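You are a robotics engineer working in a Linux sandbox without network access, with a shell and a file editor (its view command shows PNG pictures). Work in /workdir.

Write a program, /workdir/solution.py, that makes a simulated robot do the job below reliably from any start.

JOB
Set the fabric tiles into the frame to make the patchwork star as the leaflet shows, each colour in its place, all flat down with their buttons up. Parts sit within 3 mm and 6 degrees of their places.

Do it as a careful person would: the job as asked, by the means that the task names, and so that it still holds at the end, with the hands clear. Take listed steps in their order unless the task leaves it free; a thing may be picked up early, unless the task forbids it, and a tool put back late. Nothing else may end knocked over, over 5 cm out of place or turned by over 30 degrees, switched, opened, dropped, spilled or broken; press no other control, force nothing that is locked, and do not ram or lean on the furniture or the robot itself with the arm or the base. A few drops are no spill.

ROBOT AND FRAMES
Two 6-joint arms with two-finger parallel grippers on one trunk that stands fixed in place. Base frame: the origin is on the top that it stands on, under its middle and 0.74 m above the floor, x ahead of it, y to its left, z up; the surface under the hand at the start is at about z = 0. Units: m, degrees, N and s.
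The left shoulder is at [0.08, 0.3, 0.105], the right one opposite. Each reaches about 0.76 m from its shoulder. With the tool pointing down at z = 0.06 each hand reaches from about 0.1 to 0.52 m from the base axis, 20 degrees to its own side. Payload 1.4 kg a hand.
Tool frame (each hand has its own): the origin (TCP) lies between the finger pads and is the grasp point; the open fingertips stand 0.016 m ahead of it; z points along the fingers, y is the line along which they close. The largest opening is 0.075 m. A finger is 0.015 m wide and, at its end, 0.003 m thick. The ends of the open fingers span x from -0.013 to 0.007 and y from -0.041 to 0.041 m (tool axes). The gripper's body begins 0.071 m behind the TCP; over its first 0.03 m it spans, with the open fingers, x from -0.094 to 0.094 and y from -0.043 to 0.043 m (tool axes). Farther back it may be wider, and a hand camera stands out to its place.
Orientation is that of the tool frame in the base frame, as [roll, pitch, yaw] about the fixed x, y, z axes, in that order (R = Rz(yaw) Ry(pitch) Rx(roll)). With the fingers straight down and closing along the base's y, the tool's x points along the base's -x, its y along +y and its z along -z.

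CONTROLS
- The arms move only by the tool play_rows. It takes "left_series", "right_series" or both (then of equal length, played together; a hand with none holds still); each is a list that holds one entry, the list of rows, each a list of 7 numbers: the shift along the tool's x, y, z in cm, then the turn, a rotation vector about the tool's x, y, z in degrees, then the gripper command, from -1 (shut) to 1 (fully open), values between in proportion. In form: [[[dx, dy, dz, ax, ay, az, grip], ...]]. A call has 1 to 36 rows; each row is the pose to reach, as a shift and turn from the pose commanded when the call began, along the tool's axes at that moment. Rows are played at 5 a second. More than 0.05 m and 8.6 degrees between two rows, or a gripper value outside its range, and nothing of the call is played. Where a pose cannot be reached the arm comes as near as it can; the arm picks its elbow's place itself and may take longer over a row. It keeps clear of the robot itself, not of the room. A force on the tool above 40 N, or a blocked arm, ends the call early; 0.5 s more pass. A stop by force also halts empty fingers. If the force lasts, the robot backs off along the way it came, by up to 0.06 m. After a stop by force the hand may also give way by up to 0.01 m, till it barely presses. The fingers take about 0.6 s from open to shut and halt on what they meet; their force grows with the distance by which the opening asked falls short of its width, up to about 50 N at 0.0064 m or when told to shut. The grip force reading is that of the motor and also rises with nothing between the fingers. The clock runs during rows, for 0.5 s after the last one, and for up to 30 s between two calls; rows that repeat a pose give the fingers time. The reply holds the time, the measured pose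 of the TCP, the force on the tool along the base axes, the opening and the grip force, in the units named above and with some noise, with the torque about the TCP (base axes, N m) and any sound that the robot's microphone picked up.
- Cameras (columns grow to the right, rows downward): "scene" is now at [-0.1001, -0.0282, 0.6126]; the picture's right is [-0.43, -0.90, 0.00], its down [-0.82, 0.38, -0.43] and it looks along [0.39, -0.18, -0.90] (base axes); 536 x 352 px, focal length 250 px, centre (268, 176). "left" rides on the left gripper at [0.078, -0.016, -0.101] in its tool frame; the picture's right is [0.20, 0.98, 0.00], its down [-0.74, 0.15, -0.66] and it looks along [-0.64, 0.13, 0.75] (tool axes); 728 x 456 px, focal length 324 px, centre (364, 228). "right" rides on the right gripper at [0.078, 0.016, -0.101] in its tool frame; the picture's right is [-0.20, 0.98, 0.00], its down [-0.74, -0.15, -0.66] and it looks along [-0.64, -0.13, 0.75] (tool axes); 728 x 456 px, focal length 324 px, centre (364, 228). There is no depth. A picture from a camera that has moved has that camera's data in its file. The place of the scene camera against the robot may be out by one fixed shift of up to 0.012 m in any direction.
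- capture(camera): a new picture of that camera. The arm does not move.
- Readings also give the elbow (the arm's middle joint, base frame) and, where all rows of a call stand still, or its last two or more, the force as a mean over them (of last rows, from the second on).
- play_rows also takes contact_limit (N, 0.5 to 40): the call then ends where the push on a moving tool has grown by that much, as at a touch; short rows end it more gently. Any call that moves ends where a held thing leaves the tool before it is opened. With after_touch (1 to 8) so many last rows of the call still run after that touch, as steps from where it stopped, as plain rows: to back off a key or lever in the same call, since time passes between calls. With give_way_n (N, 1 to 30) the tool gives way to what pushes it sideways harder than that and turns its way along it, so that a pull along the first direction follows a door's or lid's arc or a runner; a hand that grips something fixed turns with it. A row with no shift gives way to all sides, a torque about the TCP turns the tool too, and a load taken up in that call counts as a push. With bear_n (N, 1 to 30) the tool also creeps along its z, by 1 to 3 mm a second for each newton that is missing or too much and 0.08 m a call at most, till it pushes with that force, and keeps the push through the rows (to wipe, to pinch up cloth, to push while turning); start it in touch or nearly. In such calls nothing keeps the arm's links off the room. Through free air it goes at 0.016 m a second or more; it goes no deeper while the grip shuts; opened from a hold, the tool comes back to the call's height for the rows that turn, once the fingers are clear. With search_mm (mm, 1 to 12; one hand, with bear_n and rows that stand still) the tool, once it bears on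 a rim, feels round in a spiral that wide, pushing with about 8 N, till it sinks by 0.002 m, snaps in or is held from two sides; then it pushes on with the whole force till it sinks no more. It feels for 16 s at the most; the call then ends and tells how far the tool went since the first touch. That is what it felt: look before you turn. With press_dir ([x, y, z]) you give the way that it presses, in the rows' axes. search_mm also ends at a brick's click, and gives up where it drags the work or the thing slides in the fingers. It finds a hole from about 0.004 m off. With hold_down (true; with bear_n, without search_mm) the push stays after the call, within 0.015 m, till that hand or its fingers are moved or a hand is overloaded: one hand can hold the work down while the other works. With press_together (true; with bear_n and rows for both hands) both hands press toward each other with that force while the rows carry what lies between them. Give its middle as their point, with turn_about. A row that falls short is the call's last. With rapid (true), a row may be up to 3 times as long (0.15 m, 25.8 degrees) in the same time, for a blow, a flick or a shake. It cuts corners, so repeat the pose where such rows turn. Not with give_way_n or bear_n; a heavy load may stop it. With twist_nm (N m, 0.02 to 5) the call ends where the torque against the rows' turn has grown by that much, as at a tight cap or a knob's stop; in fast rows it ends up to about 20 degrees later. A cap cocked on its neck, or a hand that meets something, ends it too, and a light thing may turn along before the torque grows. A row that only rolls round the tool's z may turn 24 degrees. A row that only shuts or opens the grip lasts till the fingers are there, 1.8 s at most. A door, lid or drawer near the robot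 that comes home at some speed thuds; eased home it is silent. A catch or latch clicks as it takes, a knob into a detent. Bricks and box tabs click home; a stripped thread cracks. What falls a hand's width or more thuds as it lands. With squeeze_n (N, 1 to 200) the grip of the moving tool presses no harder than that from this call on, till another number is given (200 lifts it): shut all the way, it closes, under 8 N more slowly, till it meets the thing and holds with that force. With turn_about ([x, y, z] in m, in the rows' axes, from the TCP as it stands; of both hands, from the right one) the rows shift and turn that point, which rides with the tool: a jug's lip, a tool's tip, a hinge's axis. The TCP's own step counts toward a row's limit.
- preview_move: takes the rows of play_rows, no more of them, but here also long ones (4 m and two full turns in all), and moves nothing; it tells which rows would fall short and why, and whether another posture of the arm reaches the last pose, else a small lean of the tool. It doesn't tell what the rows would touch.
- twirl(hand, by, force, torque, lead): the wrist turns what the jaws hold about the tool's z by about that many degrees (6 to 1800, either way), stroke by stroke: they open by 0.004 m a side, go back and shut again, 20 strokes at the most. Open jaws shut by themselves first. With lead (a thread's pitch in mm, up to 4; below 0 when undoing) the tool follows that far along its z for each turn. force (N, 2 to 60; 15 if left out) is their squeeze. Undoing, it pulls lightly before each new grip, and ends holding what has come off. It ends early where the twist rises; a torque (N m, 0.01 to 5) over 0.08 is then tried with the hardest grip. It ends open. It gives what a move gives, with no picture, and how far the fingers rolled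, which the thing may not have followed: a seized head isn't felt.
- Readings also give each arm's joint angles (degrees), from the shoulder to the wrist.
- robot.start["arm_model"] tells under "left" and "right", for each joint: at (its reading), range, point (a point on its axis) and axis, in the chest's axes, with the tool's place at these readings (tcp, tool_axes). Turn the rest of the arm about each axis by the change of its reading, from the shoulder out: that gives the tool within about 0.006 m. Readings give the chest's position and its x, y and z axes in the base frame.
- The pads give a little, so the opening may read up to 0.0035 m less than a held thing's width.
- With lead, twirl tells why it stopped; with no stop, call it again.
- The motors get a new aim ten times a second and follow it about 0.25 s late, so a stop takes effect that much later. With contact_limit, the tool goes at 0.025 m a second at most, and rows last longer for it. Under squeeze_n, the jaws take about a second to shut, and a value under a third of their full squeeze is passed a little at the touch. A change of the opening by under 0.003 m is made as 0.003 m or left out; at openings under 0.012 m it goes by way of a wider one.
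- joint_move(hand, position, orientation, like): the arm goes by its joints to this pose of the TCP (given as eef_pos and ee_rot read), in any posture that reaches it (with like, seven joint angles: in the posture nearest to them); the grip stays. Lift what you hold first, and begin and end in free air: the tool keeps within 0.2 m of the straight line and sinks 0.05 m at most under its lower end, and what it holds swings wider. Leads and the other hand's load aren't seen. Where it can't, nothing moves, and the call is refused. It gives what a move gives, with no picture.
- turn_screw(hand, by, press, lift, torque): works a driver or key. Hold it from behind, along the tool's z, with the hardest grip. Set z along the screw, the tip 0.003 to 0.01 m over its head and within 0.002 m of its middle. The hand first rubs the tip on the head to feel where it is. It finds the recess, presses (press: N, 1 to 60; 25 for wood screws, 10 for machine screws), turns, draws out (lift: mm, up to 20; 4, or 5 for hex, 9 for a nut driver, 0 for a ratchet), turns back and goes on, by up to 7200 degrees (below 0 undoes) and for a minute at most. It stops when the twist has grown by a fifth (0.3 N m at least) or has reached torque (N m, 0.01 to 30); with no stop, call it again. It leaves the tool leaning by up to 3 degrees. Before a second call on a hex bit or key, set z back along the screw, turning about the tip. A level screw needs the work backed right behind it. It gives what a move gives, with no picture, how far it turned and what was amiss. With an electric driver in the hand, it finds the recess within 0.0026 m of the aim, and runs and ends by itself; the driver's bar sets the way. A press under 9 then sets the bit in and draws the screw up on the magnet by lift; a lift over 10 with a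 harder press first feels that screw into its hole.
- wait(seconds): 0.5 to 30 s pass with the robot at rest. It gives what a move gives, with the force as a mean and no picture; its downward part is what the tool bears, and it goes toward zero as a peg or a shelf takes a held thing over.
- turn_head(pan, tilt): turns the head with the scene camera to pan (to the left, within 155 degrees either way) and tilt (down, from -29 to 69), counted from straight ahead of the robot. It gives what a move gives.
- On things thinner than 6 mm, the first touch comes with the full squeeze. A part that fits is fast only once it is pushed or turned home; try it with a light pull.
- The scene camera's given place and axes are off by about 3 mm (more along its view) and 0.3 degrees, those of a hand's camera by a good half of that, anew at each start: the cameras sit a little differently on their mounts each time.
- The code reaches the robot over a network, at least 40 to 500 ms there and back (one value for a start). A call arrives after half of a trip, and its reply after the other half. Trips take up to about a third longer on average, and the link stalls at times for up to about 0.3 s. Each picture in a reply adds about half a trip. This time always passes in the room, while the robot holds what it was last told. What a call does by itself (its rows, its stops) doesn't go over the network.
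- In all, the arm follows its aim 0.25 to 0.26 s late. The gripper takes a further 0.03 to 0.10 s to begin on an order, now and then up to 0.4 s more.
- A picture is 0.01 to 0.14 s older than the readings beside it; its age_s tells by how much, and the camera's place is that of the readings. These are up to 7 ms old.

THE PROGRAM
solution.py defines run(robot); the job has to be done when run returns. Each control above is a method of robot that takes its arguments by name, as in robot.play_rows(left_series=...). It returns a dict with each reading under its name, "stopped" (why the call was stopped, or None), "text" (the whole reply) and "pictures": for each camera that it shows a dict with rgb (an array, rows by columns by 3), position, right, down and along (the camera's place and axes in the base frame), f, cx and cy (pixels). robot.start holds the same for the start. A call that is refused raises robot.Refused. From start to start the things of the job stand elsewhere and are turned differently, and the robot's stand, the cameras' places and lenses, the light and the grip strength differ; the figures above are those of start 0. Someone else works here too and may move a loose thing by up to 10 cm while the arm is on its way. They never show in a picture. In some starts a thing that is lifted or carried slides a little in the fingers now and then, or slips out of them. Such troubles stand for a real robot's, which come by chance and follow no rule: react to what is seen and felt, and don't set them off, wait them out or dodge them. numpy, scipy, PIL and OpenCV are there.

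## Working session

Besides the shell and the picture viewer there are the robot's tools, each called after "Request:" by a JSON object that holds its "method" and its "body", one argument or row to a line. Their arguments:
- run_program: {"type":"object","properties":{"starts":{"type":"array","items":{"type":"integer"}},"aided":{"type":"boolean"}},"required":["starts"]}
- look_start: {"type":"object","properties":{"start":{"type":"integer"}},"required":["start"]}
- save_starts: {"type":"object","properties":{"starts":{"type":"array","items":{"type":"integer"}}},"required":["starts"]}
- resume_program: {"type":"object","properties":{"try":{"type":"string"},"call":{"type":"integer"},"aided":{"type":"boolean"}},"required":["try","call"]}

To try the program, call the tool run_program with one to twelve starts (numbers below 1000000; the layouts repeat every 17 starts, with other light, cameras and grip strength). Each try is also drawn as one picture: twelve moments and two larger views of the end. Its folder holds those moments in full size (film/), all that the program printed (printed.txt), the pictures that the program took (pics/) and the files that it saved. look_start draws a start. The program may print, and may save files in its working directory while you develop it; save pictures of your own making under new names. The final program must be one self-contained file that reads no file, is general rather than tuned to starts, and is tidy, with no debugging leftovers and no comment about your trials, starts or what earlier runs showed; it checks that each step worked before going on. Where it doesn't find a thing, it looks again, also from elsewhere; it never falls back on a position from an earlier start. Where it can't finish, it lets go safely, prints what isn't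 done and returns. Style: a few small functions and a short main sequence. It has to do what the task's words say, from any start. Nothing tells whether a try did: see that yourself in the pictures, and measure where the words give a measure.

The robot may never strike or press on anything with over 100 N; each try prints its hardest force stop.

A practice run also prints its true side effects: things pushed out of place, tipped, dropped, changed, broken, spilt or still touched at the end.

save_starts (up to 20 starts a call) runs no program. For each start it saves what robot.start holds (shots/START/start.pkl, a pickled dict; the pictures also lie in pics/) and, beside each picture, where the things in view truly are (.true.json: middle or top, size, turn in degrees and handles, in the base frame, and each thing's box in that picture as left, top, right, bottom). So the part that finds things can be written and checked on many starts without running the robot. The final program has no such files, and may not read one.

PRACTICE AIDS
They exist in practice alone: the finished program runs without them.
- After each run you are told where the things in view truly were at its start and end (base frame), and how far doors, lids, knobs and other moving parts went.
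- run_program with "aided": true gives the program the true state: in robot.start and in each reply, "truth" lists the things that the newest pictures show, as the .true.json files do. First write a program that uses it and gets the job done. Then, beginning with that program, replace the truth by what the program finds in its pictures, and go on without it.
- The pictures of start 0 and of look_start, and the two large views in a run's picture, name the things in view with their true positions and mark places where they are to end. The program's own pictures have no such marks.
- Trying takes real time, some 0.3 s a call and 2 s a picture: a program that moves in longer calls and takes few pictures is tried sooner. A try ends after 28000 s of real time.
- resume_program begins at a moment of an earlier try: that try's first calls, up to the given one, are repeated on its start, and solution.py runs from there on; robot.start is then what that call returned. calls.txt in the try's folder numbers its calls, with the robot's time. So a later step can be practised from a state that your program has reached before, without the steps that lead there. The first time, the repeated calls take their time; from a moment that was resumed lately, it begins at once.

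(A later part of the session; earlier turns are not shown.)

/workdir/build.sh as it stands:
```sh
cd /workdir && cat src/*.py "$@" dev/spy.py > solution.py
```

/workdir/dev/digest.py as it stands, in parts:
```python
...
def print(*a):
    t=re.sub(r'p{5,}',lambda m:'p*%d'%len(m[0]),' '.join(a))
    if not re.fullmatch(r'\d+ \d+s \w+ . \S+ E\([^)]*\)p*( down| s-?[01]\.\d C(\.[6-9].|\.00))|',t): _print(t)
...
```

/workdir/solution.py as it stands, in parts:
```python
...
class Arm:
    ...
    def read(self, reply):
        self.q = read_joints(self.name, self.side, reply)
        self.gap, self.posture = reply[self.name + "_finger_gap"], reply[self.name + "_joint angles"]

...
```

```bash
cd /workdir && cat src/d_arm.py
```

```text
# ---------------------------------------------------------------- moving an arm

OPEN = 0.023
TRAVEL_HEIGHT = 0.06
PARKED = np.array([15, -15, 35, -20, 0, 0]) * DEG
MIDWAY = np.array([0, 12, 8, -20, 0, 0]) * DEG
RUN_UP = np.array([0.8, 0.8, 1.3, 2, 2, 2]) * DEG
LEEWAY = np.array([[5, 0, 0], [0, 5, -8], [-5, 0, -8], [0, -5, -8]]) * 1e-3

# Balls round the left hand's camera, palm and wrist, in the tool's axes; the right hand mirrors them.
HAND_BALLS = np.array([[0.088, -0.02, -0.108, 0.028], [-0.005, 0.03, -0.085, 0.018], [-0.005, -0.03, -0.085, 0.018],
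                       [-0.06, 0.022, -0.09, 0.035], [-0.06, -0.022, -0.09, 0.035], [-0.044, 0.0, -0.17, 0.05]])
WRIST_MOTOR = np.array([0, 0, 0, 0, 0, 0.035])


class Trouble(Exception):
    """A step didn't work."""


def friction(q):
    """How far each joint trails its aim."""
    return np.array([0.38, 0.6 + 1.05 * np.sin(max(q[1], -0.2)), 0.7, 0.48, 0.5, 0.5]) * DEG


def straight(start, end, step):
    """The poses along a straight way, after its start."""
    change = twist(inv(start) @ end)
    count = int((norm(change[:3]) + 0.1 * norm(change[3:])) / step) + 1
    return list(start @ from_twist(np.linspace(0, 1, count + 1)[1:, None] * change))


def furniture_gap(points, table_middle):
    """How far points lie off the wall, the leaflet and the stack of fabric beside it."""
    if table_middle is None:
        return np.full(points.shape[:-1], np.inf)
    x, y, z = np.moveaxis(points - [0, table_middle, 0], -1, 0)
    leaflet = np.maximum(0.9 * (0.535 + z / 2 - x), abs(y) - 0.235)
    return np.min([y + 0.59, leaflet, np.max([0.585 - x, y + 0.28, z - 0.115], 0)], 0)


class Arm:
    """One arm: q holds its joints' readings, aim the joint angles that were last commanded,
    and load, while it holds a tile, that tile's colour and its pose in the tool's axes."""

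    def __init__(self, robot, name, calibration):
        self.robot, self.name, self.calibration = robot, name, calibration
        self.side = 1 if name == "left" else -1
        self.balls = HAND_BALLS * [1, self.side, 1, 1]
        self.opening, self.load, self.parked, self.table_middle = OPEN, None, False, None
        self.tried, self.overhangs = [], [0.0]
        self.read(robot.start)
        self.mount = inv(forward(self.side, self.q)) @ camera_pose(robot.start["pictures"][name])
        self.aim, self.lead = self.q, np.zeros(6)

    def read(self, reply):
        self.q = read_joints(self.name, self.side, reply)
        self.gap, self.posture = reply[self.name + "_finger_gap"], reply[self.name + "_joint angles"]

    def call(self, control, **arguments):
        try:
            return control(**arguments)
        except self.robot.Refused as refusal:
            raise Trouble(refusal) from None

    @property
    def tool(self):
        return self.calibration.tool(self)

    def solids(self):
        """Boxes round the arm's links and its hand."""
        cube, chain = np.mgrid[-1:2:2, -1:2:2, -1:2:2].reshape(3, -1).T, arm_chain(self.side, self.q)
        links = [np.vstack([a + 0.035 * cube, b + 0.035 * cube]) for a, b in zip(chain, chain[1:])]
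        hand = np.vstack([self.underside(), *(ball[:3] + 0.8 * ball[3] * cube for ball in self.balls)])
        return links + [apply(self.tool, hand)]

    def underside(self):
        """The corners of the fingertips and of what they hold, in the tool's axes."""
        held = [apply(self.load[1], SHAPES[self.load[0]].hull)] if self.load else []
        return np.vstack([finger[:4] for finger in gripper_solids(pose(), self.gap)[:2]] + held)

    def joints_for(self, T):
        """What the joints read when the tool truly has this pose, or each of many."""
        q = inverse(self.side, np.asarray(T))
        return q - self.calibration.joint_errors(self.side, q - self.calibration.joint_errors(self.side, q))

    def room(self, T):
        """How far the hand keeps off the boards, the frame, the robot itself and the furniture."""
        balls, fingers = apply(T, self.balls[:, :3]), np.concatenate(gripper_solids(T, OPEN)[:2], -2)
        x, y, z = np.moveaxis(balls, -1, 0)
        beside_frame = abs(apply(inv(self.calibration.frame()), balls)[..., :2]).max(-1) - FRAME_HALF
        hand_gaps = [z - 0.014, np.maximum(z - 0.034, beside_frame), np.hypot(x + z / 4, y) - 0.05,
                     np.hypot(x - 0.06, y - 0.3 * self.side) - 0.052, self.side * y + 0.2,
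                     furniture_gap(balls, self.table_middle) - WRIST_MOTOR]
        finger_gaps = [(abs(fingers - arm_foot(self.side)) - [0.032, 0.096, 0.06]).max(-1),
                       np.maximum(norm(fingers[..., :2], axis=-1) - 0.05, fingers[..., 2] - 0.06),
                       furniture_gap(fingers, self.table_middle)]
        return np.minimum((np.min(hand_gaps, 0) - self.balls[:, 3]).min(-1), np.min(finger_gaps, (0, -1)))

    def effort(self, T):
        """How awkward each tool pose is; infinite where the arm can't take it or come to it from above."""
        q, room = self.joints_for(T), self.room(T)
        possible = in_range(q) & in_range(self.joints_for(shifted(T, 0.025 * UP))) & (room > 0)
        effort = 8 * (np.pi - tilt(T)) ** 2 + (q[..., 1] - 0.4) ** 2 + 0.1 * q[..., 5] ** 2 + 0.04 * q[..., 5] ** 4
        return np.where(possible, effort + 2 * np.exp(-abs(room) / 0.012), np.inf)

    def raised(self, T):
        """The pose at a height safe for travel, leaning and shifted outward as far as the arm needs that."""
        T = shifted(T, max(TRAVEL_HEIGHT - apply(T, self.underside())[:, 2].min(), 0) * UP)
        outward = unit((T[:3, 3] - arm_foot(self.side)) * [1, 1, 0])
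        lean, shift = np.mgrid[0:40 * DEG:DEG, 0:0.05:0.01].reshape(2, -1)
        options = pose(Rotation.from_rotvec(np.outer(lean, np.cross(outward, UP))).as_matrix() @ T[:3, :3],
                       T[:3, 3] + np.outer(shift, outward))
        costs = lean + 10 * shift + 30 * np.maximum(0.02 - self.room(options), 0)
        return options[np.where(in_range(self.joints_for(options)), costs, np.inf).argmin()]

    def way_to(self, T):
        """The poses that rise, swing over to a pose where there is room, and come down to it."""
        start, end = self.raised(self.tool), self.raised(T)
        first, last = inverse(self.side, start), inverse(self.side, end)
        shares = np.linspace(0, 1, int((abs(last - first) / [5, 5, 5, 7, 7, 7]).max() / DEG) + 2)[1:, None]
        direct, ways = first + shares * (last - first), []
        for detour in (0, 0.3, 0.6, 1):
            joints = direct + detour * np.sin(np.pi * shares) * (MIDWAY - direct) * [0, 1, 1, 1, 1, 0]
            way = [self.raised(forward(self.side, q)) for q in joints]
            cramped = np.maximum(0.04 - self.room(np.array(way)), 0) ** 2
            ways.append((cramped.sum() + 0.0002 * detour, way))
            if ways[0][0] == 0:
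                break
        return straight(self.tool, start, 0.012) + min(ways, key=lambda way: way[0])[1] + straight(end, T, 0.012)

    def choose(self, poses, costs):
        """The number of the cheapest pose that the robot would move to. Those like ones tried before cost more."""
        def like(T):
            return np.exp(-(norm((poses - T) * [1, 1, 1, 15], axis=(1, 2)) / 0.35) ** 2)

        costs = costs + 0.7 * sum(map(like, self.tried))
        for _ in range(40):
            k = costs.argmin()
            if np.isinf(costs[k]):
                break
            way, above = self.way_to(poses[k]), shifted(poses[k], 0.017 * UP)
            aims = [*self.joints_for([*way[::len(way) // 30 + 1], poses[k], *shifted(poses[k], LEEWAY)]),
                    self.joints_for(above) - self.run_up(above, -UP) * (RUN_UP + DEG)]
            if "fall short" not in self.call(self.robot.preview_move, **self.rows(np.clip(aims, *JOINT_RANGE)))["text"]:
                self.tried.append(poses[k])
                return k
            costs = costs + 3 * like(poses[k])
        raise Trouble("the arm can't get there")

    def rows(self, aims):
        """The rows that lead through the aims; their turns count on past half a turn."""
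        origin, moves = inv(forward(self.side, self.aim)), [np.zeros(6)]
        for aim in aims:
            move = twist(origin @ forward(self.side, aim)) * np.repeat([100, 1 / DEG], 3)
            other_way = move - np.r_[0, 0, 0, 360 * unit(move[3:])]
            moves.append(min(move, other_way, key=lambda option: norm(option - moves[-1])))
        return {self.name + "_series": [[[*move.tolist(), 2 * self.opening / 0.075 - 1] for move in moves[1:]]]}

    def play(self, aims, **options):
        """Runs through a list of aims, in as many rows and calls as that takes."""
        aims, steps = list(np.clip(aims, *JOINT_RANGE)), []
        for before, aim in zip([self.aim] + aims, aims):
            change = twist(inv(forward(self.side, before)) @ forward(self.side, aim))
            count = int(max(norm(change[:3]) / 0.046, norm(change[3:]) / (8 * DEG))) + 1
            steps += list(np.linspace(before, aim, count + 1)[1:])
        for first in range(0, len(steps), 36):
            reply = self.call(self.robot.play_rows, **self.rows(steps[first:first + 36]), **options)
            self.read(reply)
            self.aim, self.parked = steps[first:first + 36][-1], False
            if reply["stopped"] or "out of reach" in reply["text"]:
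                self.aim = self.q
                raise Trouble(reply["stopped"] or "a pose was out of reach")

    def follow(self, path):
        """Moves through tool poses, with each joint's aim ahead of it by its friction."""
        aims, aim, at = [], self.aim, self.joints_for(self.tool)
        for q in self.joints_for(path):
            moving = abs(q - at) > 0.12 * DEG
            aim = np.where(moving, q + np.sign(q - at) * (friction(q) + Calibration.BACKLASH), aim)
            at = np.where(moving, q, at)
            aims.append(aim)
        self.play(aims + [aim])

    def travel(self, T):
        self.follow(self.way_to(T))

    def park(self):
        """Folds the arm out of the way. The last bit goes by the joints, after which the aim is known exactly."""
        for _ in range(0 if self.parked else 3):
            with suppress(Trouble):
                goal = self.raised(forward(self.side, PARKED * [self.side, 1, 1, 1, 1, 1]))
                self.travel(goal)
                T = forward(self.side, self.joints_for(goal))
                angles = Rotation.from_matrix(T[:3, :3]).as_euler("xyz", degrees=True)
                self.read(self.call(self.robot.joint_move, hand=self.name, position=T[:3, 3].tolist(),
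                                    orientation=angles.tolist(), like=self.posture))
                self.aim, self.parked = self.joints_for(goal), True
                return

    def run_up(self, T, way):
        """The direction in which each joint turns when the tool goes on from a pose along a way."""
        ahead = self.joints_for(shifted(T, 0.01 * way)) - self.joints_for(T)
        return np.sign(ahead + 0.3 * DEG * np.array([1, 1, 1, -1, -1, 1]))

    def align(self, T, way, wanted, within):
        """Brings the tool from about T to the pose that wanted() tells after each look, ready to go on
        along a way. Every try takes the same run-up, so that friction holds each joint back alike."""
        self.travel(shifted(T, -0.008 * way))
        signs = self.run_up(T, way)
        lead = drag = signs * friction(self.q)
        for weight in (0.9, 0.7, 0.5, 0.5, 0.5):
            aim = self.joints_for(T) + lead
            self.play([aim - 2 * drag - signs * RUN_UP] * 2 + [aim - k / 4 * signs * RUN_UP for k in (3, 2, 1, 0, 0)])
            T = wanted()
            self.lead = self.aim - self.joints_for(self.tool)
            lead = lead + weight * (self.lead - lead)
            debug("align", mm(inv(self.tool) @ T), (self.aim - self.q) / DEG)
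            if norm(twist(inv(self.tool) @ T) * [1, 1, 0.15, 0, 0, 0.04]) < within:
                break
        return T

    def creep(self, start, end):
        """Goes slowly on after an alignment."""
        self.play(self.joints_for(straight(start, end, 0.0022) + [end]) + self.lead)

    def touch(self, start, way, distance):
        """Creeps on till the tool stays behind its aim because it rests on something,
        which is expected at about this distance. Gives how far it got."""
        give, T = 0.0015 + 0.008 * norm((start[:3, 3] - arm_foot(self.side))[:2]), start
        for goal in distance + give * np.arange(1.7, 7):
            before, T = T, shifted(start, goal * way)
            self.creep(before, T)
            got = (self.tool - start)[:3, 3] @ way
            debug("touch %.1f got %.1f" % (goal * 1000, got * 1000), mm(inv(T) @ self.tool), _ST["last"][self.name + "_wrist_force"])
            if got < goal - give:
                return got
        raise Trouble("nothing was felt under the hand")

    def wiggle(self):
        """Circles the soft wrist, which works a pressed tile off a rib and into its cell."""
        phases = np.arange(12)[:, None] * np.pi / 3
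        circle = np.sin(phases * [0, 0, 0, 1, 1, 0.75] + [0, 0, 0, 0, np.pi / 2, 0]) * [0, 0, 0, 2.5, 2.5, 3] * DEG
        self.play([*(self.aim + circle), self.aim, self.aim])

    def grip(self, opening):
        self.opening = opening
        self.play([self.aim] * 2, squeeze_n=20)

    def look(self):
        picture = self.robot.capture(camera=self.name)["pictures"][self.name]
        return View(picture, self.calibration.camera(self)).without(gripper_solids(self.tool, self.gap), 5)
```

```bash
cd /workdir && sed -n 1,330p src/e_job.py
```

```text
# ---------------------------------------------------------------- the workbench

class Bench:
    """The arms and what is known of the table: the frame, its filled places, and where loose tiles were seen."""

    def __init__(self, robot):
        self.robot, self.calibration = robot, Calibration()
        self.arms = [Arm(robot, name, self.calibration) for name in ("left", "right")]
        self.filled, self.frame_known, self.leads = set(), False, {colour: [] for colour in PLACES}

    def places(self, colour, filled=False):
        """The colour's open (or filled) places by their numbers, as poses of a tile."""
        return {k: self.calibration.frame() @ place for k, place in enumerate(PLACES[colour])
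                if ((colour, k) in self.filled) == filled}

    def clear_for(self, arm):
        for other in self.arms:
            if other is not arm:
                other.park()

    def overview(self):
        self.clear_for(None)
        picture = self.robot.capture(camera="scene")["pictures"]["scene"]
        view = View(picture, camera_pose(picture)).without([solid for arm in self.arms for solid in arm.solids()], 1)
        keep("scene", view)
        return view

    def see_frame(self, arm, view):
        """Learns from the frame in a hand's view, and gives its pose as it stands in that view."""
        seen = self.calibration.update(arm, view, [(colour, PLACES[colour][k]) for colour, k in sorted(self.filled)])
        if seen is None:
            keep("lost", view, F=self.calibration.frame())
            self.frame_known = False
            raise Trouble("the frame isn't where it was")
        return view.camera @ seen


def find_frame(bench):
    """Finds the frame from the head, then measures it, and both arms' errors, with the hands' cameras."""
    if bench.frame_known:
        return
    for pan in (0, -25, 25):
        bench.robot.turn_head(pan=pan, tilt=58)
        found = spot_frame(bench.overview())
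        if found:
            break
    else:
        raise Trouble("the frame isn't in view")
    x, y, yaw = found
    debug("spot_frame", found, _M)
    bench.robot.turn_head(pan=float(np.arctan2(y, 0.4) / DEG), tilt=58)
    bench.calibration.guess_frame(x, y, yaw)
    for arm in bench.arms:
        arm.table_middle = y if arm.table_middle is None else arm.table_middle
    for arm in sorted(bench.arms, key=lambda arm: -arm.side * y):
        bench.clear_for(arm)
        for turn, lean in ((0, 0), (-80, 0), (0, 20), (80, 0), (30, -15)):
            view = look_at(arm, bench.calibration.frame()[:3, 3], turn, lean, height=0.1, slant=36)
            bench.see_frame(arm, view)
            keep("frame", view, F=bench.calibration.frame())
    bench.frame_known = True


# ---------------------------------------------------------------- planning

PINCH = np.array([-0.002, 0.0, 0.011])
FINGERTIP = np.array([[0.005, 0, 0.018], [-0.003, 0, 0.018], [-0.014, 0, 0.003], [0.003, 0, -0.006]])
HOVER = 0.017
STANDOFF = 0.0035


def grasp(turn, lean):
    """The tool's pose, in a tile's axes, when it holds the button with its fingertips on the fabric."""
    R = rot("z", turn) @ rot("y", -lean) @ FINGERS_DOWN
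    height = THICKNESS - (R[..., 2, :] @ (FINGERTIP - PINCH).T).min(-1)
    return pose(R, height[..., None] * UP - R @ PINCH)


GRASPS = grasp(*np.mgrid[0:360:15, -85:111:5].reshape(2, -1) * DEG)


def viewpoints(arm, point, turn, lean, height, slant):
    """Tool poses that see a point so many degrees off the tool's axis, ahead of the fingers,
    and how far each is from having it in the middle with the wanted turn and lean."""
    way = point - arm_foot(arm.side)
    wish = grasp(np.arctan2(way[1], way[0]) + turn * DEG, lean * DEG)
    turns, leans, aside = np.mgrid[0:360:15, -20:41:10, -0.9:1:0.3].reshape(3, -1)
    R = grasp(turns * DEG, leans * DEG)[:, :3, :3]
    eyes, sights = R @ arm.mount[:3, 3], R @ [-np.tan(slant * DEG), 0, 1] + aside[:, None] * R[:, :, 1]
    distances = (height + eyes[:, 2] - point[2]) / np.maximum(-sights[:, 2], 0.1)
    poses = pose(R, point - distances[:, None] * sights - eyes)
    costs = norm(R - wish[:3, :3], axis=(1, 2)) ** 2 + 3 * aside ** 2 + 0.02 * arm.joints_for(poses)[:, 5] ** 2
    return poses, np.where(in_range(arm.joints_for(poses)) & (arm.room(poses) > 0.02), costs, np.inf)


def look_at(arm, point, turn=0, lean=0, height=0.08, slant=18):
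    poses, costs = viewpoints(arm, point, turn, lean, height, slant)
    arm.opening = OPEN
    arm.travel(poses[arm.choose(poses, costs)])
    return arm.look()


def seats(bench, colour):
    """Each open place of the colour in each turn that fits: the places' numbers, and the tile's poses in the frame."""
    options = [(k, PLACES[colour][k] @ turn) for k in bench.places(colour) for turn in SHAPES[colour].turns]
    return [k for k, _ in options], np.array([seat for _, seat in options])


def seating_efforts(bench, arm, colour, holds):
    """The effort of each seat with each way to hold the tile. A hand that leans much can't see the cell."""
    tools = bench.calibration.frame() @ seats(bench, colour)[1][:, None] @ holds
    return np.where((tilt(tools) > 157 * DEG) & (tools[..., 2, 0] < 0.2), arm.effort(tools), np.inf)


def grasp_efforts(bench, arm, colour, T):
    """For each grasp, the effort of picking a tile up and seating it, or of setting it down on the way.
    Fingers that close across a narrow tile may catch its edge, and neither may come down on the table."""
    shape, tips = SHAPES[colour], np.concatenate(gripper_solids(T @ GRASPS, OPEN)[:2], -2)
    across = 1.5 * (GRASPS[:, :3, 1] @ shape.planes[0, :3]) ** 4 * (shape.planes[0, 3] < OPEN / 2)
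    across[tips[..., 2].min(1) < apply(T, shape.hull)[:, 2].min() - 0.002] = np.inf
    seating = seating_efforts(bench, arm, colour, GRASPS).min(0)
    return arm.effort(T @ GRASPS) + across + np.minimum(seating, 6 + 10 * (np.pi - tilt(GRASPS)) ** 2)


# ---------------------------------------------------------------- finding tiles

# Where a hand looks round its foot: azimuth, reach, and the hand's turn.
SWEEP = [(0, 0.42, 0), (35, 0.44, 0), (70, 0.36, 0), (90, 0.2, 80), (35, 0.16, 80), (-20, 0.16, 80), (-75, 0.18, 80),
         (-40, 0.4, 0)]


def loose_spots(bench, view, colour):
    """Where loose tiles of the colour seem to lie on the table, the likeliest first."""
    seated = [apply(place, SHAPES[colour].middle) for place in bench.places(colour, filled=True).values()]
    middle = bench.arms[0].table_middle
    return [spot for _, spot in sorted(tile_spots(view, colour), key=lambda found: -found[0])
            if spot[0] > 0 and spot[1] < middle + 0.6 and furniture_gap(spot, middle) > 0.02
            and all(norm(spot - post) > 0.055 for post in (arm_foot(1), arm_foot(-1), 0))
            and all(norm((spot - other)[:2]) > 0.025 for other in seated)]


def survey(bench):
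    """Yields views of the whole table: first the head's, then the hands'."""
    yield bench.overview()
    for arm in sorted(bench.arms, key=lambda arm: -arm.side * arm.table_middle):
        for azimuth, reach, turn in SWEEP:
            point = arm_foot(arm.side) + reach * rot("z", arm.side * azimuth * DEG)[:, 0]
            point[1] = np.clip(point[1], arm.table_middle - 0.52, arm.table_middle + 0.52)
            with suppress(Trouble):
                bench.clear_for(arm)
                view = look_at(arm, point, arm.side * turn, lean=10, height=0.14)
                keep("sweep", view)
                yield view


def sightings(bench, colour):
    """Yields places to look for a tile of the colour, and notes those of the other colours for later."""
    for view in chain(survey(bench), survey(bench)):
        for other, leads in bench.leads.items():
            leads += [spot for spot in loose_spots(bench, view, other) if all(norm(spot - lead) > 0.03 for lead in leads)
                      and norm((spot - view.camera[:3, 3])[:2]) < 1.5 * view.camera[2, 3]]
        while bench.leads[colour]:
            yield bench.leads[colour].pop(0)


def measure(bench, arm, colour, spot, view):
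    """The tile at a spot, from one view if that is plain, else from three; None if there is none."""
    in_frame = abs(apply(inv(bench.calibration.frame()), spot)[:2]).max() < FRAME_HALF
    views, ground = [view], 0.013 if in_frame else 0.005
    tiles = [find_tile(views, colour, spot, ground, FLAT)]
    if tiles[0].share < 0.78 or tiles[0].support < 12 or not tiles[0].level:
        views += [look_at(arm, spot, turn, lean=10) for turn in (-60, 60)]
        tiles = [find_tile(views, colour, spot, ground, rests) for rests in (FLAT, SLOPING)]
        if max(tile.share for tile in tiles) < 0.75:
            tiles.append(find_tile(views, colour, spot, ground, SHAPES[colour].tipped))
    tile = tiles[np.argmax([tile.support * 0.9 ** k for k, tile in enumerate(tiles)])]
    debug("examine", ["%d %.2f %.2f %d" % (t.support, t.share, t.cover, tilt(t.pose) / DEG) for t in tiles], true_miss(tile.pose, colour))
    for view in views: keep("examine", view, col=colour, T=tile.pose, spot=spot)
    return tile if tile.share > 0.5 and tile.support > 4 else None


def examine(bench, arm, colour, spot):
    """The loose tile of the colour at or near a spot, as the arm's camera sees it; None if there is none."""
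    for _ in range(2):
        view = look_at(arm, spot)
        nearest = min(loose_spots(bench, view, colour), key=lambda other: norm(other - spot), default=None)
        if nearest is None or norm(nearest - spot) > 0.15:
            keep("none", view, col=colour, T=pose(p=spot))
            return None
        spot, moved = nearest, norm(nearest - spot)
        if moved < 0.025:
            break
    bench.leads[colour] = [lead for lead in bench.leads[colour] if norm(lead - spot) > 0.03]
    tile = measure(bench, arm, colour, spot, view)
    seated = bench.places(colour, filled=True).values()
    return tile if tile and all(norm((tile.pose - place)[:2, 3]) > 0.008 for place in seated) else None


# ---------------------------------------------------------------- picking tiles up
# How far a tile may be shifted and turned in the fingers, along and about the tool's axes.

FRESH_GRIP = np.r_[0.003, 0.0015, 0.0002, np.array([0.3, 0.4, 4]) * DEG]
CARRIED_GRIP = np.r_[0.0006, 0.0005, 0.0004, np.array([0.3, 0.7, 2]) * DEG]
SLIPPED_GRIP = np.r_[0.002, 0.0005, 0.003, np.array([0.5, 6, 8]) * DEG]


def see_load(arm, view, looseness):
    """The held tile as a view shows it."""
    colour, held = arm.load
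    turned = np.kron(np.eye(2), held[:3, :3].T)
    turned[:3, 3:] = held[:3, :3].T @ np.cross(held[:3, 3] - PINCH, np.eye(3))
    tile = Tile(view, colour, arm.tool @ held, turned @ np.diag(looseness) ** 2 @ turned.T)
    debug("load %.2f %.2f %d" % (tile.share, tile.cover, tile.support), mm(inv(arm.tool) @ tile.pose @ inv(held) @ pose(p=PINCH))[:3] - PINCH * 1000, mm(inv(arm.tool) @ tile.pose @ inv(held))[3:], arm.gap)
    return tile


def let_go(arm, opening=0.027):
    arm.grip(opening)
    arm.load = None
    arm.follow(straight(arm.tool, arm.tool @ pose(p=-0.02 * UP), 0.007))


def line_up(arm, tile, hold, way, distance):
    """Lines the hand up with a grasp, so far short of it. Gives the tool's pose and the tile as last seen."""
    def wanted():
        nonlocal tile
        view = arm.look()
        tile = tile.refit(view)
        debug("refit %.2f %.2f" % (tile.share, tile.cover), true_miss(tile.pose, tile.colour))
        keep("refit", view, col=tile.colour, T=tile.pose)
        if not tile.seen:
            raise Trouble("the tile isn't where it was")
        return shifted(tile.resting @ hold, -distance * way)

    arm.opening = OPEN
    return arm.align(shifted(tile.resting @ hold, -(distance + 0.006) * way), way, wanted, 0.002), tile


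def pinch_on_fabric(arm, tile, hold):
    """Sets the fingertips down on the fabric and shuts them. Gives the tile as it was felt:
    one that is met at another height than it seemed to have lies elsewhere on the line of sight."""
    jaws = (tile.resting @ hold)[:3, 1]
    way = unit(jaws * jaws[2] - UP)
    for _ in range(2):
        start, tile = line_up(arm, tile, hold, way, HOVER)
        sight = (tile.pose - arm.calibration.camera(arm))[:3, 3]
        early = HOVER - arm.touch(start, way, HOVER)
        tile.pose = shifted(tile.pose, -early * sight / (sight @ way))
        tile.spread = spread_of(0.001, 0.0003, 1, 2)
        if abs(early) < 0.0048:
            break
    arm.grip(0)
    return tile


def pinch_in_air(arm, tile, hold):
    """Moves the fingers along their own axis to the button, and shuts them without touching anything else."""
    start, tile = line_up(arm, tile, hold, (tile.resting @ hold)[:3, 2], 2 * HOVER if tile.tipped else HOVER)
    arm.creep(start, tile.resting @ hold)
    debug("reached", mm(inv(tile.resting @ hold) @ arm.tool))
    arm.grip(0)
    return tile


def pick_up(bench, arm, tile):
    """Takes a tile by its button. The fingers keep off the fabric if it is tipped over, or if they caught its edge."""
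    hold = GRASPS[arm.choose(tile.resting @ GRASPS, grasp_efforts(bench, arm, tile.colour, tile.resting))]
    debug("grasp", np.arctan2(-hold[2, 0], -hold[2, 2]) / DEG, arm.joints_for(tile.pose @ hold) / DEG, arm.room(tile.resting @ hold), np.arctan2(hold[0, 1], -hold[1, 1]) / DEG - 45)
    if not tile.tipped:
        tile = pinch_on_fabric(arm, tile, hold)
        if arm.gap > 0.017:
            keep("missed", arm.look(), col=tile.colour, T=tile.pose)
            let_go(arm, 0.036)
    if arm.opening > 0:
        hold = shifted(hold, STANDOFF * UP)
        tile = pinch_in_air(arm, tile, hold)
    if not 0.009 < arm.gap < 0.017:
        keep("missed", arm.look(), col=tile.colour, T=tile.pose)
        raise Trouble("the fingers missed the button")
    ahead = (inv(arm.tool) @ tile.resting - inv(hold))[0, 3]
    arm.load = tile.colour, shifted(inv(hold), [0.5 * ahead, 0, np.median(arm.overhangs)])
    view = arm.look()
    held = see_load(arm, view, SLIPPED_GRIP if tile.tipped else FRESH_GRIP * [1, 1, 1, 1, 1 if tile.level else 4, 1])
    keep("shut", view, col=tile.colour, T=held.pose, tool=arm.tool, prior=arm.load[1], level=tile.level, side=arm.side, ahead=ahead)
    arm.load = tile.colour, inv(arm.tool) @ held.pose
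    if not tile.tipped and not -0.009 < apply(arm.load[1], BUTTON.corners.mean(0))[0] < 0.0035:
        arm.load = None
        raise Trouble("the fingers hold only the button's rim")


# ---------------------------------------------------------------- putting tiles down

def seat_tile(bench, arm, seat):
    """Lines the held tile up over its cell and lowers it in, till it is felt to rest on the frame's floor."""
    colour, held = arm.load
    depth = held[2, 3]

    def wanted():
        nonlocal held
        view, tool = arm.look(), arm.tool
        tile, slipped = see_load(arm, view, CARRIED_GRIP), see_load(arm, view, SLIPPED_GRIP)
        if slipped.share > tile.share + 0.2:
            debug("SLIPPED")
            tile, arm.load = slipped, (colour, inv(tool) @ slipped.pose)
        keep("over", view, col=colour, T=tile.pose, tool=tool, F=bench.calibration.frame(), S=seat, prior=arm.load[1], side=arm.side)
        if not tile.seen:
            raise Trouble("the tile isn't in the hand as it was")
        held = inv(tool) @ tile.pose
        frame = bench.see_frame(arm, view.without([apply(tile.pose, tile.shape.hull)], 4))
        return arm.tool @ inv(tool) @ shifted(frame @ seat, HOVER * UP) @ inv(held)

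    for _ in range(2):
        above = shifted(bench.calibration.frame() @ seat, (HOVER + 0.007) * UP) @ inv(held)
        above = arm.align(above, -UP, wanted, 0.0012)
        if arm.touch(above, -UP, HOVER) < HOVER - 0.002:
            debug("unwiggled %.1f" % (((above - arm.tool)[2, 3] - HOVER) * 1000))
            arm.wiggle()
        short = HOVER - (above - arm.tool)[2, 3]
        debug("sunk %.1f" % (-short * 1000), true_seat(bench.calibration.frame(), seat, colour))
        if abs(short) < 0.004:
            arm.overhangs.append(np.median(arm.overhangs) + held[2, 3] - depth + short)
            break
    let_go(arm)


def resting_poses(bench, arm):
    """Tool poses that would lay the held tile on a free spot, and the cost of each."""
    colour, held = arm.load
    shape, view = SHAPES[colour], bench.overview()
    inland = (GRID[..., 0] > 0.08) & (GRID[..., 0] < 0.53) & (abs(GRID[..., 1] - arm.table_middle) < 0.52)
```

```bash
cd /workdir && sed -n '331,$p' src/e_job.py; cat dev/spy.py
```

```text
    rooms = [cv2.distanceTransform(np.uint8(inland & (cv2.medianBlur(from_above(view, name), 3) > 0.4)), cv2.DIST_L2, 5)
             for name in ("wood", "board")]
    spots = (GRID * [1, 1, 0] + (rooms[1] > 0)[..., None] * 0.008 * UP)[::4, ::4].reshape(-1, 3)
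    spare = np.maximum(*rooms)[::4, ::4].ravel() * GRID_STEP - shape.radius
    goals = np.array([place[:3, 3] for place in bench.places(colour).values()])
    taker = min((arm_foot(side) for side in (1, -1)), key=lambda foot: norm(goals - foot, axis=1).min())
    costs = np.exp((0.025 - spare) / 0.008) + sum(((norm(spots - foot, axis=1) - 0.32) / 0.12) ** 4
                                                  for foot in (taker, arm_foot(arm.side)))
    best, tools = np.argsort(costs)[:60], pose(GRASPS[tilt(GRASPS) > 130 * DEG][:, :3, :3])
    tools = tools[np.argsort(tilt(tools @ held))[:240]]
    tools = shifted(tools, -(tools @ held)[:, :3, 3] * [1, 1, 0] - apply(tools @ held, shape.hull)[..., 2:].min(1) * UP)
    poses = shifted(tools, spots[best, None])
    return poses.reshape(-1, 4, 4), (costs[best, None] + arm.effort(poses) + 30 * tilt(tools @ held) ** 2).ravel()


def set_down(bench, arm):
    """Lays the held tile on a free spot from where an arm can take it to its place. Gives that spot."""
    poses, costs = resting_poses(bench, arm)
    above = shifted(poses[arm.choose(poses, costs)], HOVER * UP)
    debug("set down", costs.min(), above[:3, 3], tilt(above @ arm.load[1]) / DEG)
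    arm.touch(arm.align(above, -UP, lambda: above, 0.004), -UP, HOVER - 0.005)
    spot = apply(arm.tool @ arm.load[1], SHAPES[arm.load[0]].middle)
    let_go(arm, 0.032)
    return spot


# ---------------------------------------------------------------- checking

def check_place(bench, arm, colour, k):
    """Looks whether the tile lies flat in its place. If not, opens the place again and gives where to look."""
    spot = apply(bench.calibration.frame() @ PLACES[colour][k], SHAPES[colour].middle)
    view = look_at(arm, spot, arm.q[5] / DEG, lean=10)
    place = bench.see_frame(arm, view) @ PLACES[colour][k]
    tile = Tile(view, colour, place, spread_of(0.003, 0.0003, 5, 5))
    debug("CHECK %.2f %.2f %d" % (tile.share, tile.cover, tile.support), mm(inv(place) @ tile.pose), true_seat(bench.calibration.frame(), PLACES[colour][k], colour))
    keep("check", view, col=colour, T=tile.pose, F=bench.calibration.frame(), S=PLACES[colour][k], place=place)
    if tile.share < 0.45 or not tile.seen:
        tile = measure(bench, arm, colour, spot, view)
    floor = view.project(apply(place, SHAPES[colour].patches[:, :3] * [0.7, 0.7, 1]))
    if tile.lies_at(place) if tile else sample(view.colours["floor"], floor[None]).mean() < 0.5:
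        return None
    bench.filled.remove((colour, k))
    return spot


def inspect(bench):
    """Looks the whole frame over, and takes a closer look at every tile that doesn't plainly lie in its place."""
    middle = bench.calibration.frame()[:3, 3]
    arm = min(bench.arms, key=lambda arm: norm(middle - arm_foot(arm.side)))
    bench.clear_for(arm)
    view = look_at(arm, middle, lean=10, height=0.12, slant=5)
    frame = bench.see_frame(arm, view)
    keep("inspect", view, F=frame)
    for colour, k in sorted(bench.filled):
        tile = Tile(view, colour, frame @ PLACES[colour][k], spread_of(0.003, 0.0003, 5, 5))
        debug("inspect %s %d %.2f %.2f" % (colour, k, tile.share, tile.cover), mm(inv(frame @ PLACES[colour][k]) @ tile.pose))
        if not (tile.cover > 0.2 and tile.lies_at(frame @ PLACES[colour][k])):
            spot = check_place(bench, arm, colour, k)
            bench.leads[colour] += [] if spot is None else [spot]


# ---------------------------------------------------------------- the job

def advance(bench, arm, colour, spot):
    """Moves the tile at a spot one stage toward its place. Gives where it lies then, or None when that is all."""
    tile = examine(bench, arm, colour, spot)
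    if tile is None:
        return None
    k = next((k for k, place in bench.places(colour).items() if tile.level and tile.lies_at(place)), None)
    if k is None:
        pick_up(bench, arm, tile)
        efforts = seating_efforts(bench, arm, colour, inv(arm.load[1]))
        if efforts.min() > 7:
            return set_down(bench, arm)
        k, seat = (options[efforts.argmin()] for options in seats(bench, colour))
        debug("seat", k, efforts.min(), arm.joints_for(bench.calibration.frame() @ seat @ inv(arm.load[1])) / DEG)
        seat_tile(bench, arm, seat)
    bench.filled.add((colour, k))
    return check_place(bench, arm, colour, k)


def recover(bench, arm, spot):
    """Gets the arm back to rest with empty fingers. Gives where the tile it worked on should be."""
    for _ in range(3 if arm.load else 0):
        with suppress(Trouble):
            spot = arm.tool[:3, 3] * [1, 1, 0] + THICKNESS * UP
            arm.grip(0)
            if arm.gap > 0.009:
                spot = set_down(bench, arm)
            break
    if not arm.parked:
        with suppress(Trouble):
            let_go(arm, 0.036)
    arm.load = None
    arm.park()
    return spot


def bring_home(bench, colour, spot):
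    """Works at the tile near a spot till it is in a place, isn't found, or has failed too often."""
    count = len(bench.filled)
    for _ in range(7):
        lying = pose(p=spot * [1, 1, 0.3])
        arm = min(bench.arms, key=lambda arm: min(grasp_efforts(bench, arm, colour, lying).min(), 99)
                  + norm(spot - arm_foot(arm.side)) + 0.3 * sum(norm(T[:3, 3] - spot) < 0.15 for T in arm.tried))
        debug("=====", colour, arm.name, spot)
        try:
            find_frame(bench)
            bench.clear_for(arm)
            spot = advance(bench, arm, colour, spot)
        except Trouble as trouble:
            debug("TROUBLE", trouble)
            spot = recover(bench, arm, spot)
        if spot is None or not bench.places(colour):
            break
    if len(bench.filled) > count:
        for arm in bench.arms:
            arm.tried.clear()


def set_colour(bench, colour):
    spots = sightings(bench, colour)
    while bench.places(colour) and (spot := next(spots, None)) is not None:
        bring_home(bench, colour, spot)


def missing_tiles(bench):
    return ", ".join(f"{len(bench.places(colour))} {colour}" for colour in PLACES if bench.places(colour))


def run(robot):
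    bench = Bench(robot)
    for _ in range(3):
        with suppress(Trouble):
            find_frame(bench)
            for colour in PLACES:
                set_colour(bench, colour)
            inspect(bench)
            if not missing_tiles(bench):
                break
    bench.clear_for(None)
    print(f"Tiles not in place: {missing_tiles(bench)}." if missing_tiles(bench) else "The star is complete.")
import pickle as _pickle, os as _os
np.set_printoptions(precision=2,suppress=True,linewidth=200)
_LOG=open('debug.txt','w');_KEEP=[];_ST=dict(n=0,clock=0,truth=None,ids={},shots=0)
_REC=[]
def debug(*a): print('[%d %.0f]'%(_ST['n'],_ST['clock']),*a,file=_LOG,flush=True)
def mm(T): v=twist(T);return np.r_[v[:3]*1000,v[3:]/DEG]
def keep(tag,view,**kw):
    _KEEP.append(dict(tag=tag,n=_ST['n'],shot=_ST['ids'][view.rgb[::40,::40].astype(np.uint8).tobytes()],pic=dict(f=view.focal,cx=view.centre[0]+.5,cy=view.centre[1]+.5),cam=view.camera.copy(),clear=np.packbits(view.clear>0),truth=_ST['truth'],**kw))
def truepose(t):
    h=t['size'][0]/2;n=t['name'];off=0
    if 'triangle' in n: off=-h+((.046 if 'small' in n else .06505)*INRADIUS-.002)
    return pose(rot('z',t['yaw']*DEG),t['centre'])@pose(p=(off,off,-.012))
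_NAMES=dict(red='large square',blue='small square',cream='large tri',teal='small tri',yellow='small tri')
def true_miss(T,col):
    ts=[t for t in _ST['truth'] or [] if t['name'].startswith(_NAMES[col])]
    if not ts: return ''
    t=min(ts,key=lambda t:norm(t['centre']-T[:3,3]));X=truepose(t);sym=360/len(SHAPES[col].turns)
    return 'vs true %s yaw %.0f tilt %.0f/%d'%((T-X)[:3,3].round(4)*1000,(np.arctan2(T[1,0],T[0,0])/DEG-t['yaw']+sym/2)%sym-sym/2,tilt(T)/DEG,t['tilt'])
def true_seat(F,S,col):
    fs=[t for t in _ST['truth'] or [] if 'frame' in t['name']]
    if not fs: return ''
    y=fs[0]['yaw']*DEG;y+=np.pi/2*round((np.arctan2(F[1,0],F[0,0])-y)/(np.pi/2))
    return true_miss(pose(rot('z',y),[*fs[0]['centre'][:2],0])@S,col)+' F%s %s'%(fs[0]['centre'][:2],fs[0]['yaw'])
class Spy:
    def __init__(s,r): s.r=r;s.start=r.start;s.Refused=r.Refused;_ST['truth']=r.start.get('truth')
    def __getattr__(s,k):
        def f(**kw):
            if _ST['clock']>2400 or _os.path.exists('/workdir/STOP'): raise RuntimeError('cut')
            try: o=getattr(s.r,k)(**kw)
            except s.Refused as e: debug('REFUSED',k,e);raise
            _ST['n']+=1;_ST['clock']=o.get('clock',_ST['clock'])
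            if k=='preview_move':
                if 'every row' not in o['text']: debug('preview',o['text'][:150])
                return o
            _ST['last']=o
            if k=='capture': _ST['ids'][o['pictures'][kw['camera']]['rgb'][::40,::40].tobytes()]=_ST['shots'];_ST['shots']+=1
            if 'truth' in o: _ST['truth']=o['truth']
            x=[l for l in o['text'].split('\n') if not l.startswith(('clock','left_','right_','chest','head pan','taken','stops so')) and 'joints allow' not in l]
            if x or o.get('stopped'): debug('TEXT',k,x)
            return o
        return f
_run=run
def run(robot):
    try: _run(Spy(robot))
    finally: _pickle.dump(_KEEP,open('keep.pkl','wb'));_pickle.dump(_REC,open('rec.pkl','wb'))
_play=Arm.play
def _logged(self,aims,**o):
    before=(self.aim,self.q)
    try: _play(self,aims,**o)
    finally: _REC.append((_ST['n'],self.side,before,np.array(aims),self.q))
Arm.play=_logged
```

```bash
cd /workdir && rm -f STOP && sh build.sh && python3 -m pyflakes solution.py 2>&1 | head -20; python3 -c "
import ast,builtins,sys
src=open('solution.py').read()
t=ast.parse(src)
names={n.id for n in ast.walk(t) if isinstance(n,ast.Name) and isinstance(n.ctx,ast.Load)}
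defs={n.id for n in ast.walk(t) if isinstance(n,ast.Name) and not isinstance(n.ctx,ast.Load)}|{n.name for n in ast.walk(t) if isinstance(n,(ast.FunctionDef,ast.ClassDef))}|{a.arg for a in ast.walk(t) if isinstance(a,ast.arg)}|{(a.asname or a.name) for a in ast.walk(t) if isinstance(a,ast.alias)}|set(dir(builtins))|{n.name for n in ast.walk(t) if isinstance(n,ast.ExceptHandler)}
print(names-defs)
"; cat dev/mock.py; cat dev/digest.py; cat dev/lines.sh; df -h /workdir | tail -1
```

```text
python3.13: No module named pyflakes
set()
exec(open('/workdir/dev/base.py').read())
import json
class R:
    class Refused(Exception): pass
    def preview_move(s,**k): return dict(text='')
def mock(s):
    th={}
    for f in glob.glob(f'/workdir/shots/{s}/pics/*.true.json'):
        for t in json.load(open(f))['things']: th[tuple(t['centre'])]=t
    fr=[t for t in th.values() if 'frame' in t['name']][0]
    r=R();r.start=pickle.load(open(f'/workdir/shots/{s}/start.pkl','rb'));b=Bench(r);b.calibration.guess_frame(*fr['centre'][:2],fr['yaw']*DEG)
    for a in b.arms: a.table_middle=fr['centre'][1];a.gap=OPEN
    return b,list(th.values())
import sys,re,glob
_print=print
def print(*a):
    t=re.sub(r'p{5,}',lambda m:'p*%d'%len(m[0]),' '.join(a))
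    if not re.fullmatch(r'\d+ \d+s \w+ . \S+ E\([^)]*\)p*( down| s-?[01]\.\d C(\.[6-9].|\.00))|',t): _print(t)
for run in sys.argv[1:]:
  for d in sorted(glob.glob('/workdir/runs/'+run)):
    print('##',d);cur=''
    for l in open(d+'/debug.txt'):
        n,t,r=re.match(r'\[(\d+) (\d+)\] (.*)',l).groups()
        if r.startswith('====='):
            print(cur);w=r.replace('[','').replace(']','').split();cur='%s %ss %s %s %s,%s'%(n,t,w[1],w[2][0],w[3],w[4])
        elif r.startswith('examine'): cur+=' E('+'|'.join('%s %s %s'%(a,b[1:] if b[0]=='0' else b,d) for a,b,c,d in (x.split() for x in re.findall(r"'([^']*)'",r)))+')'
        elif r.startswith('sunk'): cur+=' s'+r.split()[1]
        elif r.startswith('CHECK'): cur+=' C'+r.split()[1][1:]
        elif r.startswith('TROUBLE'): cur+=' T%s:'%n+r[8:50]
        elif r.startswith('set down'): cur+=' down'
        elif r.startswith('preview'): cur+='p'
        elif r.startswith(('TEXT','REFUSED')) and not re.fullmatch(r"TEXT \w+ \['stops so far: \d+'\]",r): cur+=' X%s:'%n+re.sub(r'.*approached as far as the arm can.*?: .*?: ','',r[15:])[:45]
        elif r.startswith('spot_frame'): cur+=' FRAME'
    print(cur)
# lines.sh run from to
awk -v a=$2 -v b=$3 '{n=substr($1,2)+0} n>=a && n<=b' /workdir/runs/$1/debug.txt | sed 's/hand would fall short: //; s/(1 is at the shoulder)//; s/the arm would meet the robot.s//' | cut -c1-${4:-150}
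/dev/vda        252G  4.3G   77G   6% /
```

Request:
{"method": "run_program", "body": {
  "starts": [8,12,1,16],
  "aided": true
}}

```text
start 8: the program ran to its end; ended at 1044 s after 637 calls; force stops 0; side effects: none; picture: runs/018_start8/film.png
truly, at the start (base frame, m): patchwork frame middle [0.327, -0.225, 0.009], turned -87.0 degrees; large square tile middle [0.445, 0.01, 0.02], turned -84.0 degrees; large triangle tile middle [0.47, 0.117, 0.02], turned 1.0 degrees; small triangle tile middle [0.297, 0.154, 0.02], turned -134.0 degrees; small triangle tile middle [0.3, 0.043, 0.02], turned -50.0 degrees; small square tile middle [0.325, -0.015, 0.02], turned -88.0 degrees; large triangle tile middle [0.389, 0.131, 0.02], turned 30.0 degrees; small triangle tile middle [0.175, -0.07, 0.016], turned -84.0 degrees; small triangle tile middle [0.207, 0.192, 0.02], turned 78.0 degrees; small square tile middle [0.201, 0.089, 0.02], turned 97.0 degrees; large triangle tile middle [0.474, -0.385, 0.02], turned -11.0 degrees; small triangle tile middle [0.135, -0.594, 0.012], turned -169.0 degrees; small square tile middle [0.348, -0.49, 0.02], turned -119.0 degrees; large triangle tile middle [0.428, -0.568, 0.02], turned -71.0 degrees; small triangle tile middle [0.241, -0.477, 0.02], turned 27.0 degrees; small triangle tile middle [0.267, -0.402, 0.02], turned 23.0 degrees
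truly, at the end (base frame, m): patchwork frame middle [0.327, -0.225, 0.009], turned -87.0 degrees; large square tile middle [0.326, -0.224, 0.022], turned 3.0 degrees; large triangle tile middle [0.321, -0.137, 0.022], turned 48.0 degrees; small triangle tile middle [0.356, -0.289, 0.022], turned -177.0 degrees; small triangle tile middle [0.304, -0.292, 0.022], turned -86.0 degrees; small square tile middle [0.399, -0.29, 0.022], turned -176.0 degrees; large triangle tile middle [0.331, -0.313, 0.022], turned -132.0 degrees; small triangle tile middle [0.262, -0.255, 0.022], turned 93.0 degrees; small triangle tile middle [0.394, -0.246, 0.022], turned 3.0 degrees; small square tile middle [0.392, -0.152, 0.022], turned 93.0 degrees; large triangle tile middle [0.414, -0.22, 0.022], turned -42.0 degrees; small triangle tile middle [0.391, -0.197, 0.022], turned -87.0 degrees; small triangle tile middle [0.349, -0.158, 0.022], turned 93.0 degrees; small square tile middle [0.261, -0.298, 0.022], turned -87.0 degrees; large triangle tile middle [0.239, -0.229, 0.022], turned 138.0 degrees; small triangle tile middle [0.297, -0.16, 0.022], turned 3.0 degrees
The star is complete.

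start 12: the program ran to its end; ended at 993 s after 609 calls; force stops 0; side effects: none; picture: runs/018_start12/film.png
truly, at the start (base frame, m): patchwork frame middle [0.271, -0.219, 0.009], turned 87.0 degrees; large square tile middle [0.462, -0.032, 0.02], turned 165.0 degrees; large triangle tile middle [0.484, 0.214, 0.02], turned 92.0 degrees; small triangle tile middle [0.317, 0.194, 0.02], turned -83.0 degrees; small triangle tile middle [0.307, 0.135, 0.02], turned 59.0 degrees; small square tile middle [0.428, 0.07, 0.02], turned 64.0 degrees; large triangle tile middle [0.409, 0.188, 0.02], turned 107.0 degrees; small triangle tile middle [0.141, -0.007, 0.012], turned -167.0 degrees; small triangle tile middle [0.195, 0.204, 0.018], turned -153.0 degrees; small square tile middle [0.194, 0.079, 0.018], turned -62.0 degrees; large triangle tile middle [0.454, -0.321, 0.017], turned 114.0 degrees; small triangle tile middle [0.294, -0.639, 0.02], turned -156.0 degrees; small triangle tile middle [0.11, -0.561, 0.012], turned 156.0 degrees; small square tile middle [0.389, -0.524, 0.02], turned 117.0 degrees; large triangle tile middle [0.46, -0.614, 0.02], turned 160.0 degrees; small triangle tile middle [0.202, -0.478, 0.02], turned 176.0 degrees
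truly, at the end (base frame, m): patchwork frame middle [0.271, -0.219, 0.009], turned 87.0 degrees; large square tile middle [0.27, -0.218, 0.022], turned -93.0 degrees; large triangle tile middle [0.358, -0.223, 0.022], turned -48.0 degrees; small triangle tile middle [0.292, -0.286, 0.022], turned 177.0 degrees; small triangle tile middle [0.335, -0.248, 0.022], turned -2.0 degrees; small square tile middle [0.343, -0.154, 0.022], turned 87.0 degrees; large triangle tile middle [0.276, -0.131, 0.022], turned 42.0 degrees; small triangle tile middle [0.203, -0.242, 0.022], turned 87.0 degrees; small triangle tile middle [0.299, -0.154, 0.022], turned 87.0 degrees; small square tile middle [0.335, -0.291, 0.022], turned -93.0 degrees; large triangle tile middle [0.265, -0.306, 0.022], turned -138.0 degrees; small triangle tile middle [0.247, -0.152, 0.022], turned -3.0 degrees; small triangle tile middle [0.241, -0.283, 0.022], turned -92.0 degrees; small square tile middle [0.205, -0.147, 0.022], turned 177.0 degrees; large triangle tile middle [0.183, -0.214, 0.022], turned 133.0 degrees; small triangle tile middle [0.337, -0.197, 0.022], turned -93.0 degrees
The star is complete.

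start 1: the program ran to its end; ended at 917 s after 595 calls; force stops 0; side effects: none; picture: runs/018_start1/film.png
truly, at the start (base frame, m): patchwork frame middle [0.339, 0.15, 0.009], turned -89.0 degrees; large square tile middle [0.365, 0.346, 0.02], turned -154.0 degrees; large triangle tile middle [0.508, 0.502, 0.02], turned 81.0 degrees; small triangle tile middle [0.149, 0.301, 0.012], turned 88.0 degrees; small triangle tile middle [0.316, 0.438, 0.02], turned -96.0 degrees; small square tile middle [0.375, 0.517, 0.02], turned -133.0 degrees; large triangle tile middle [0.395, 0.604, 0.016], turned 7.0 degrees; small triangle tile middle [0.118, 0.527, 0.012], turned 129.0 degrees; small triangle tile middle [0.291, 0.537, 0.02], turned 153.0 degrees; small square tile middle [0.223, 0.401, 0.02], turned -124.0 degrees; large triangle tile middle [0.48, -0.016, 0.02], turned -177.0 degrees; small triangle tile middle [0.042, -0.126, 0.012], turned 112.0 degrees; small triangle tile middle [0.112, 0.022, 0.012], turned 123.0 degrees; small square tile middle [0.451, -0.085, 0.02], turned 114.0 degrees; large triangle tile middle [0.432, -0.269, 0.02], turned 169.0 degrees; small triangle tile middle [0.29, -0.155, 0.02], turned -19.0 degrees
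truly, at the end (base frame, m): patchwork frame middle [0.339, 0.15, 0.009], turned -89.0 degrees; large square tile middle [0.339, 0.151, 0.022], turned -179.0 degrees; large triangle tile middle [0.427, 0.152, 0.022], turned -44.0 degrees; small triangle tile middle [0.311, 0.216, 0.022], turned 1.0 degrees; small triangle tile middle [0.315, 0.084, 0.022], turned -88.0 degrees; small square tile middle [0.407, 0.221, 0.022], turned -179.0 degrees; large triangle tile middle [0.337, 0.238, 0.022], turned 46.0 degrees; small triangle tile middle [0.365, 0.085, 0.022], turned -178.0 degrees; small triangle tile middle [0.405, 0.126, 0.022], turned 2.0 degrees; small square tile middle [0.268, 0.217, 0.022], turned -179.0 degrees; large triangle tile middle [0.251, 0.149, 0.022], turned 136.0 degrees; small triangle tile middle [0.404, 0.177, 0.022], turned -88.0 degrees; small triangle tile middle [0.272, 0.174, 0.022], turned -179.0 degrees; small square tile middle [0.271, 0.079, 0.022], turned 91.0 degrees; large triangle tile middle [0.34, 0.063, 0.022], turned -134.0 degrees; small triangle tile middle [0.274, 0.123, 0.022], turned 93.0 degrees
The star is complete.

start 16: the program ran to its end; ended at 1001 s after 591 calls; force stops 0; side effects: none; picture: runs/018_start16/film.png
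truly, at the start (base frame, m): patchwork frame middle [0.343, 0.084, 0.009], turned -89.0 degrees; large square tile middle [0.459, 0.271, 0.02], turned -72.0 degrees; large triangle tile middle [0.505, 0.521, 0.02], turned -35.0 degrees; small triangle tile middle [0.317, 0.494, 0.02], turned -83.0 degrees; small triangle tile middle [0.264, 0.369, 0.02], turned -157.0 degrees; small square tile middle [0.325, 0.285, 0.02], turned -88.0 degrees; large triangle tile middle [0.415, 0.456, 0.02], turned -178.0 degrees; small triangle tile middle [0.261, 0.282, 0.02], turned 120.0 degrees; small triangle tile middle [0.224, 0.453, 0.02], turned 172.0 degrees; small square tile middle [0.146, 0.407, 0.012], turned 136.0 degrees; large triangle tile middle [0.478, -0.11, 0.02], turned -57.0 degrees; small triangle tile middle [0.317, -0.083, 0.02], turned -85.0 degrees; small triangle tile middle [0.024, -0.126, 0.012], turned -97.0 degrees; small square tile middle [0.329, -0.142, 0.02], turned -77.0 degrees; large triangle tile middle [0.395, -0.272, 0.02], turned 161.0 degrees; small triangle tile middle [0.219, -0.226, 0.02], turned 167.0 degrees
truly, at the end (base frame, m): patchwork frame middle [0.343, 0.084, 0.009], turned -89.0 degrees; large square tile middle [0.343, 0.085, 0.022], turned -89.0 degrees; large triangle tile middle [0.431, 0.087, 0.022], turned -44.0 degrees; small triangle tile middle [0.315, 0.15, 0.022], turned 2.0 degrees; small triangle tile middle [0.409, 0.06, 0.022], turned 2.0 degrees; small square tile middle [0.275, 0.014, 0.022], turned -179.0 degrees; large triangle tile middle [0.342, 0.172, 0.022], turned 47.0 degrees; small triangle tile middle [0.278, 0.057, 0.022], turned 91.0 degrees; small triangle tile middle [0.368,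 0.151, 0.022], turned 92.0 degrees; small square tile middle [0.41, 0.155, 0.022], turned 91.0 degrees; large triangle tile middle [0.255, 0.082, 0.022], turned 136.0 degrees; small triangle tile middle [0.408, 0.11, 0.022], turned -89.0 degrees; small triangle tile middle [0.276, 0.109, 0.022], turned -179.0 degrees; small square tile middle [0.413, 0.016, 0.022], turned 1.0 degrees; large triangle tile middle [0.343, -0.004, 0.022], turned -134.0 degrees; small triangle tile middle [0.37, 0.019, 0.022], turned -179.0 degrees
The star is complete.
```

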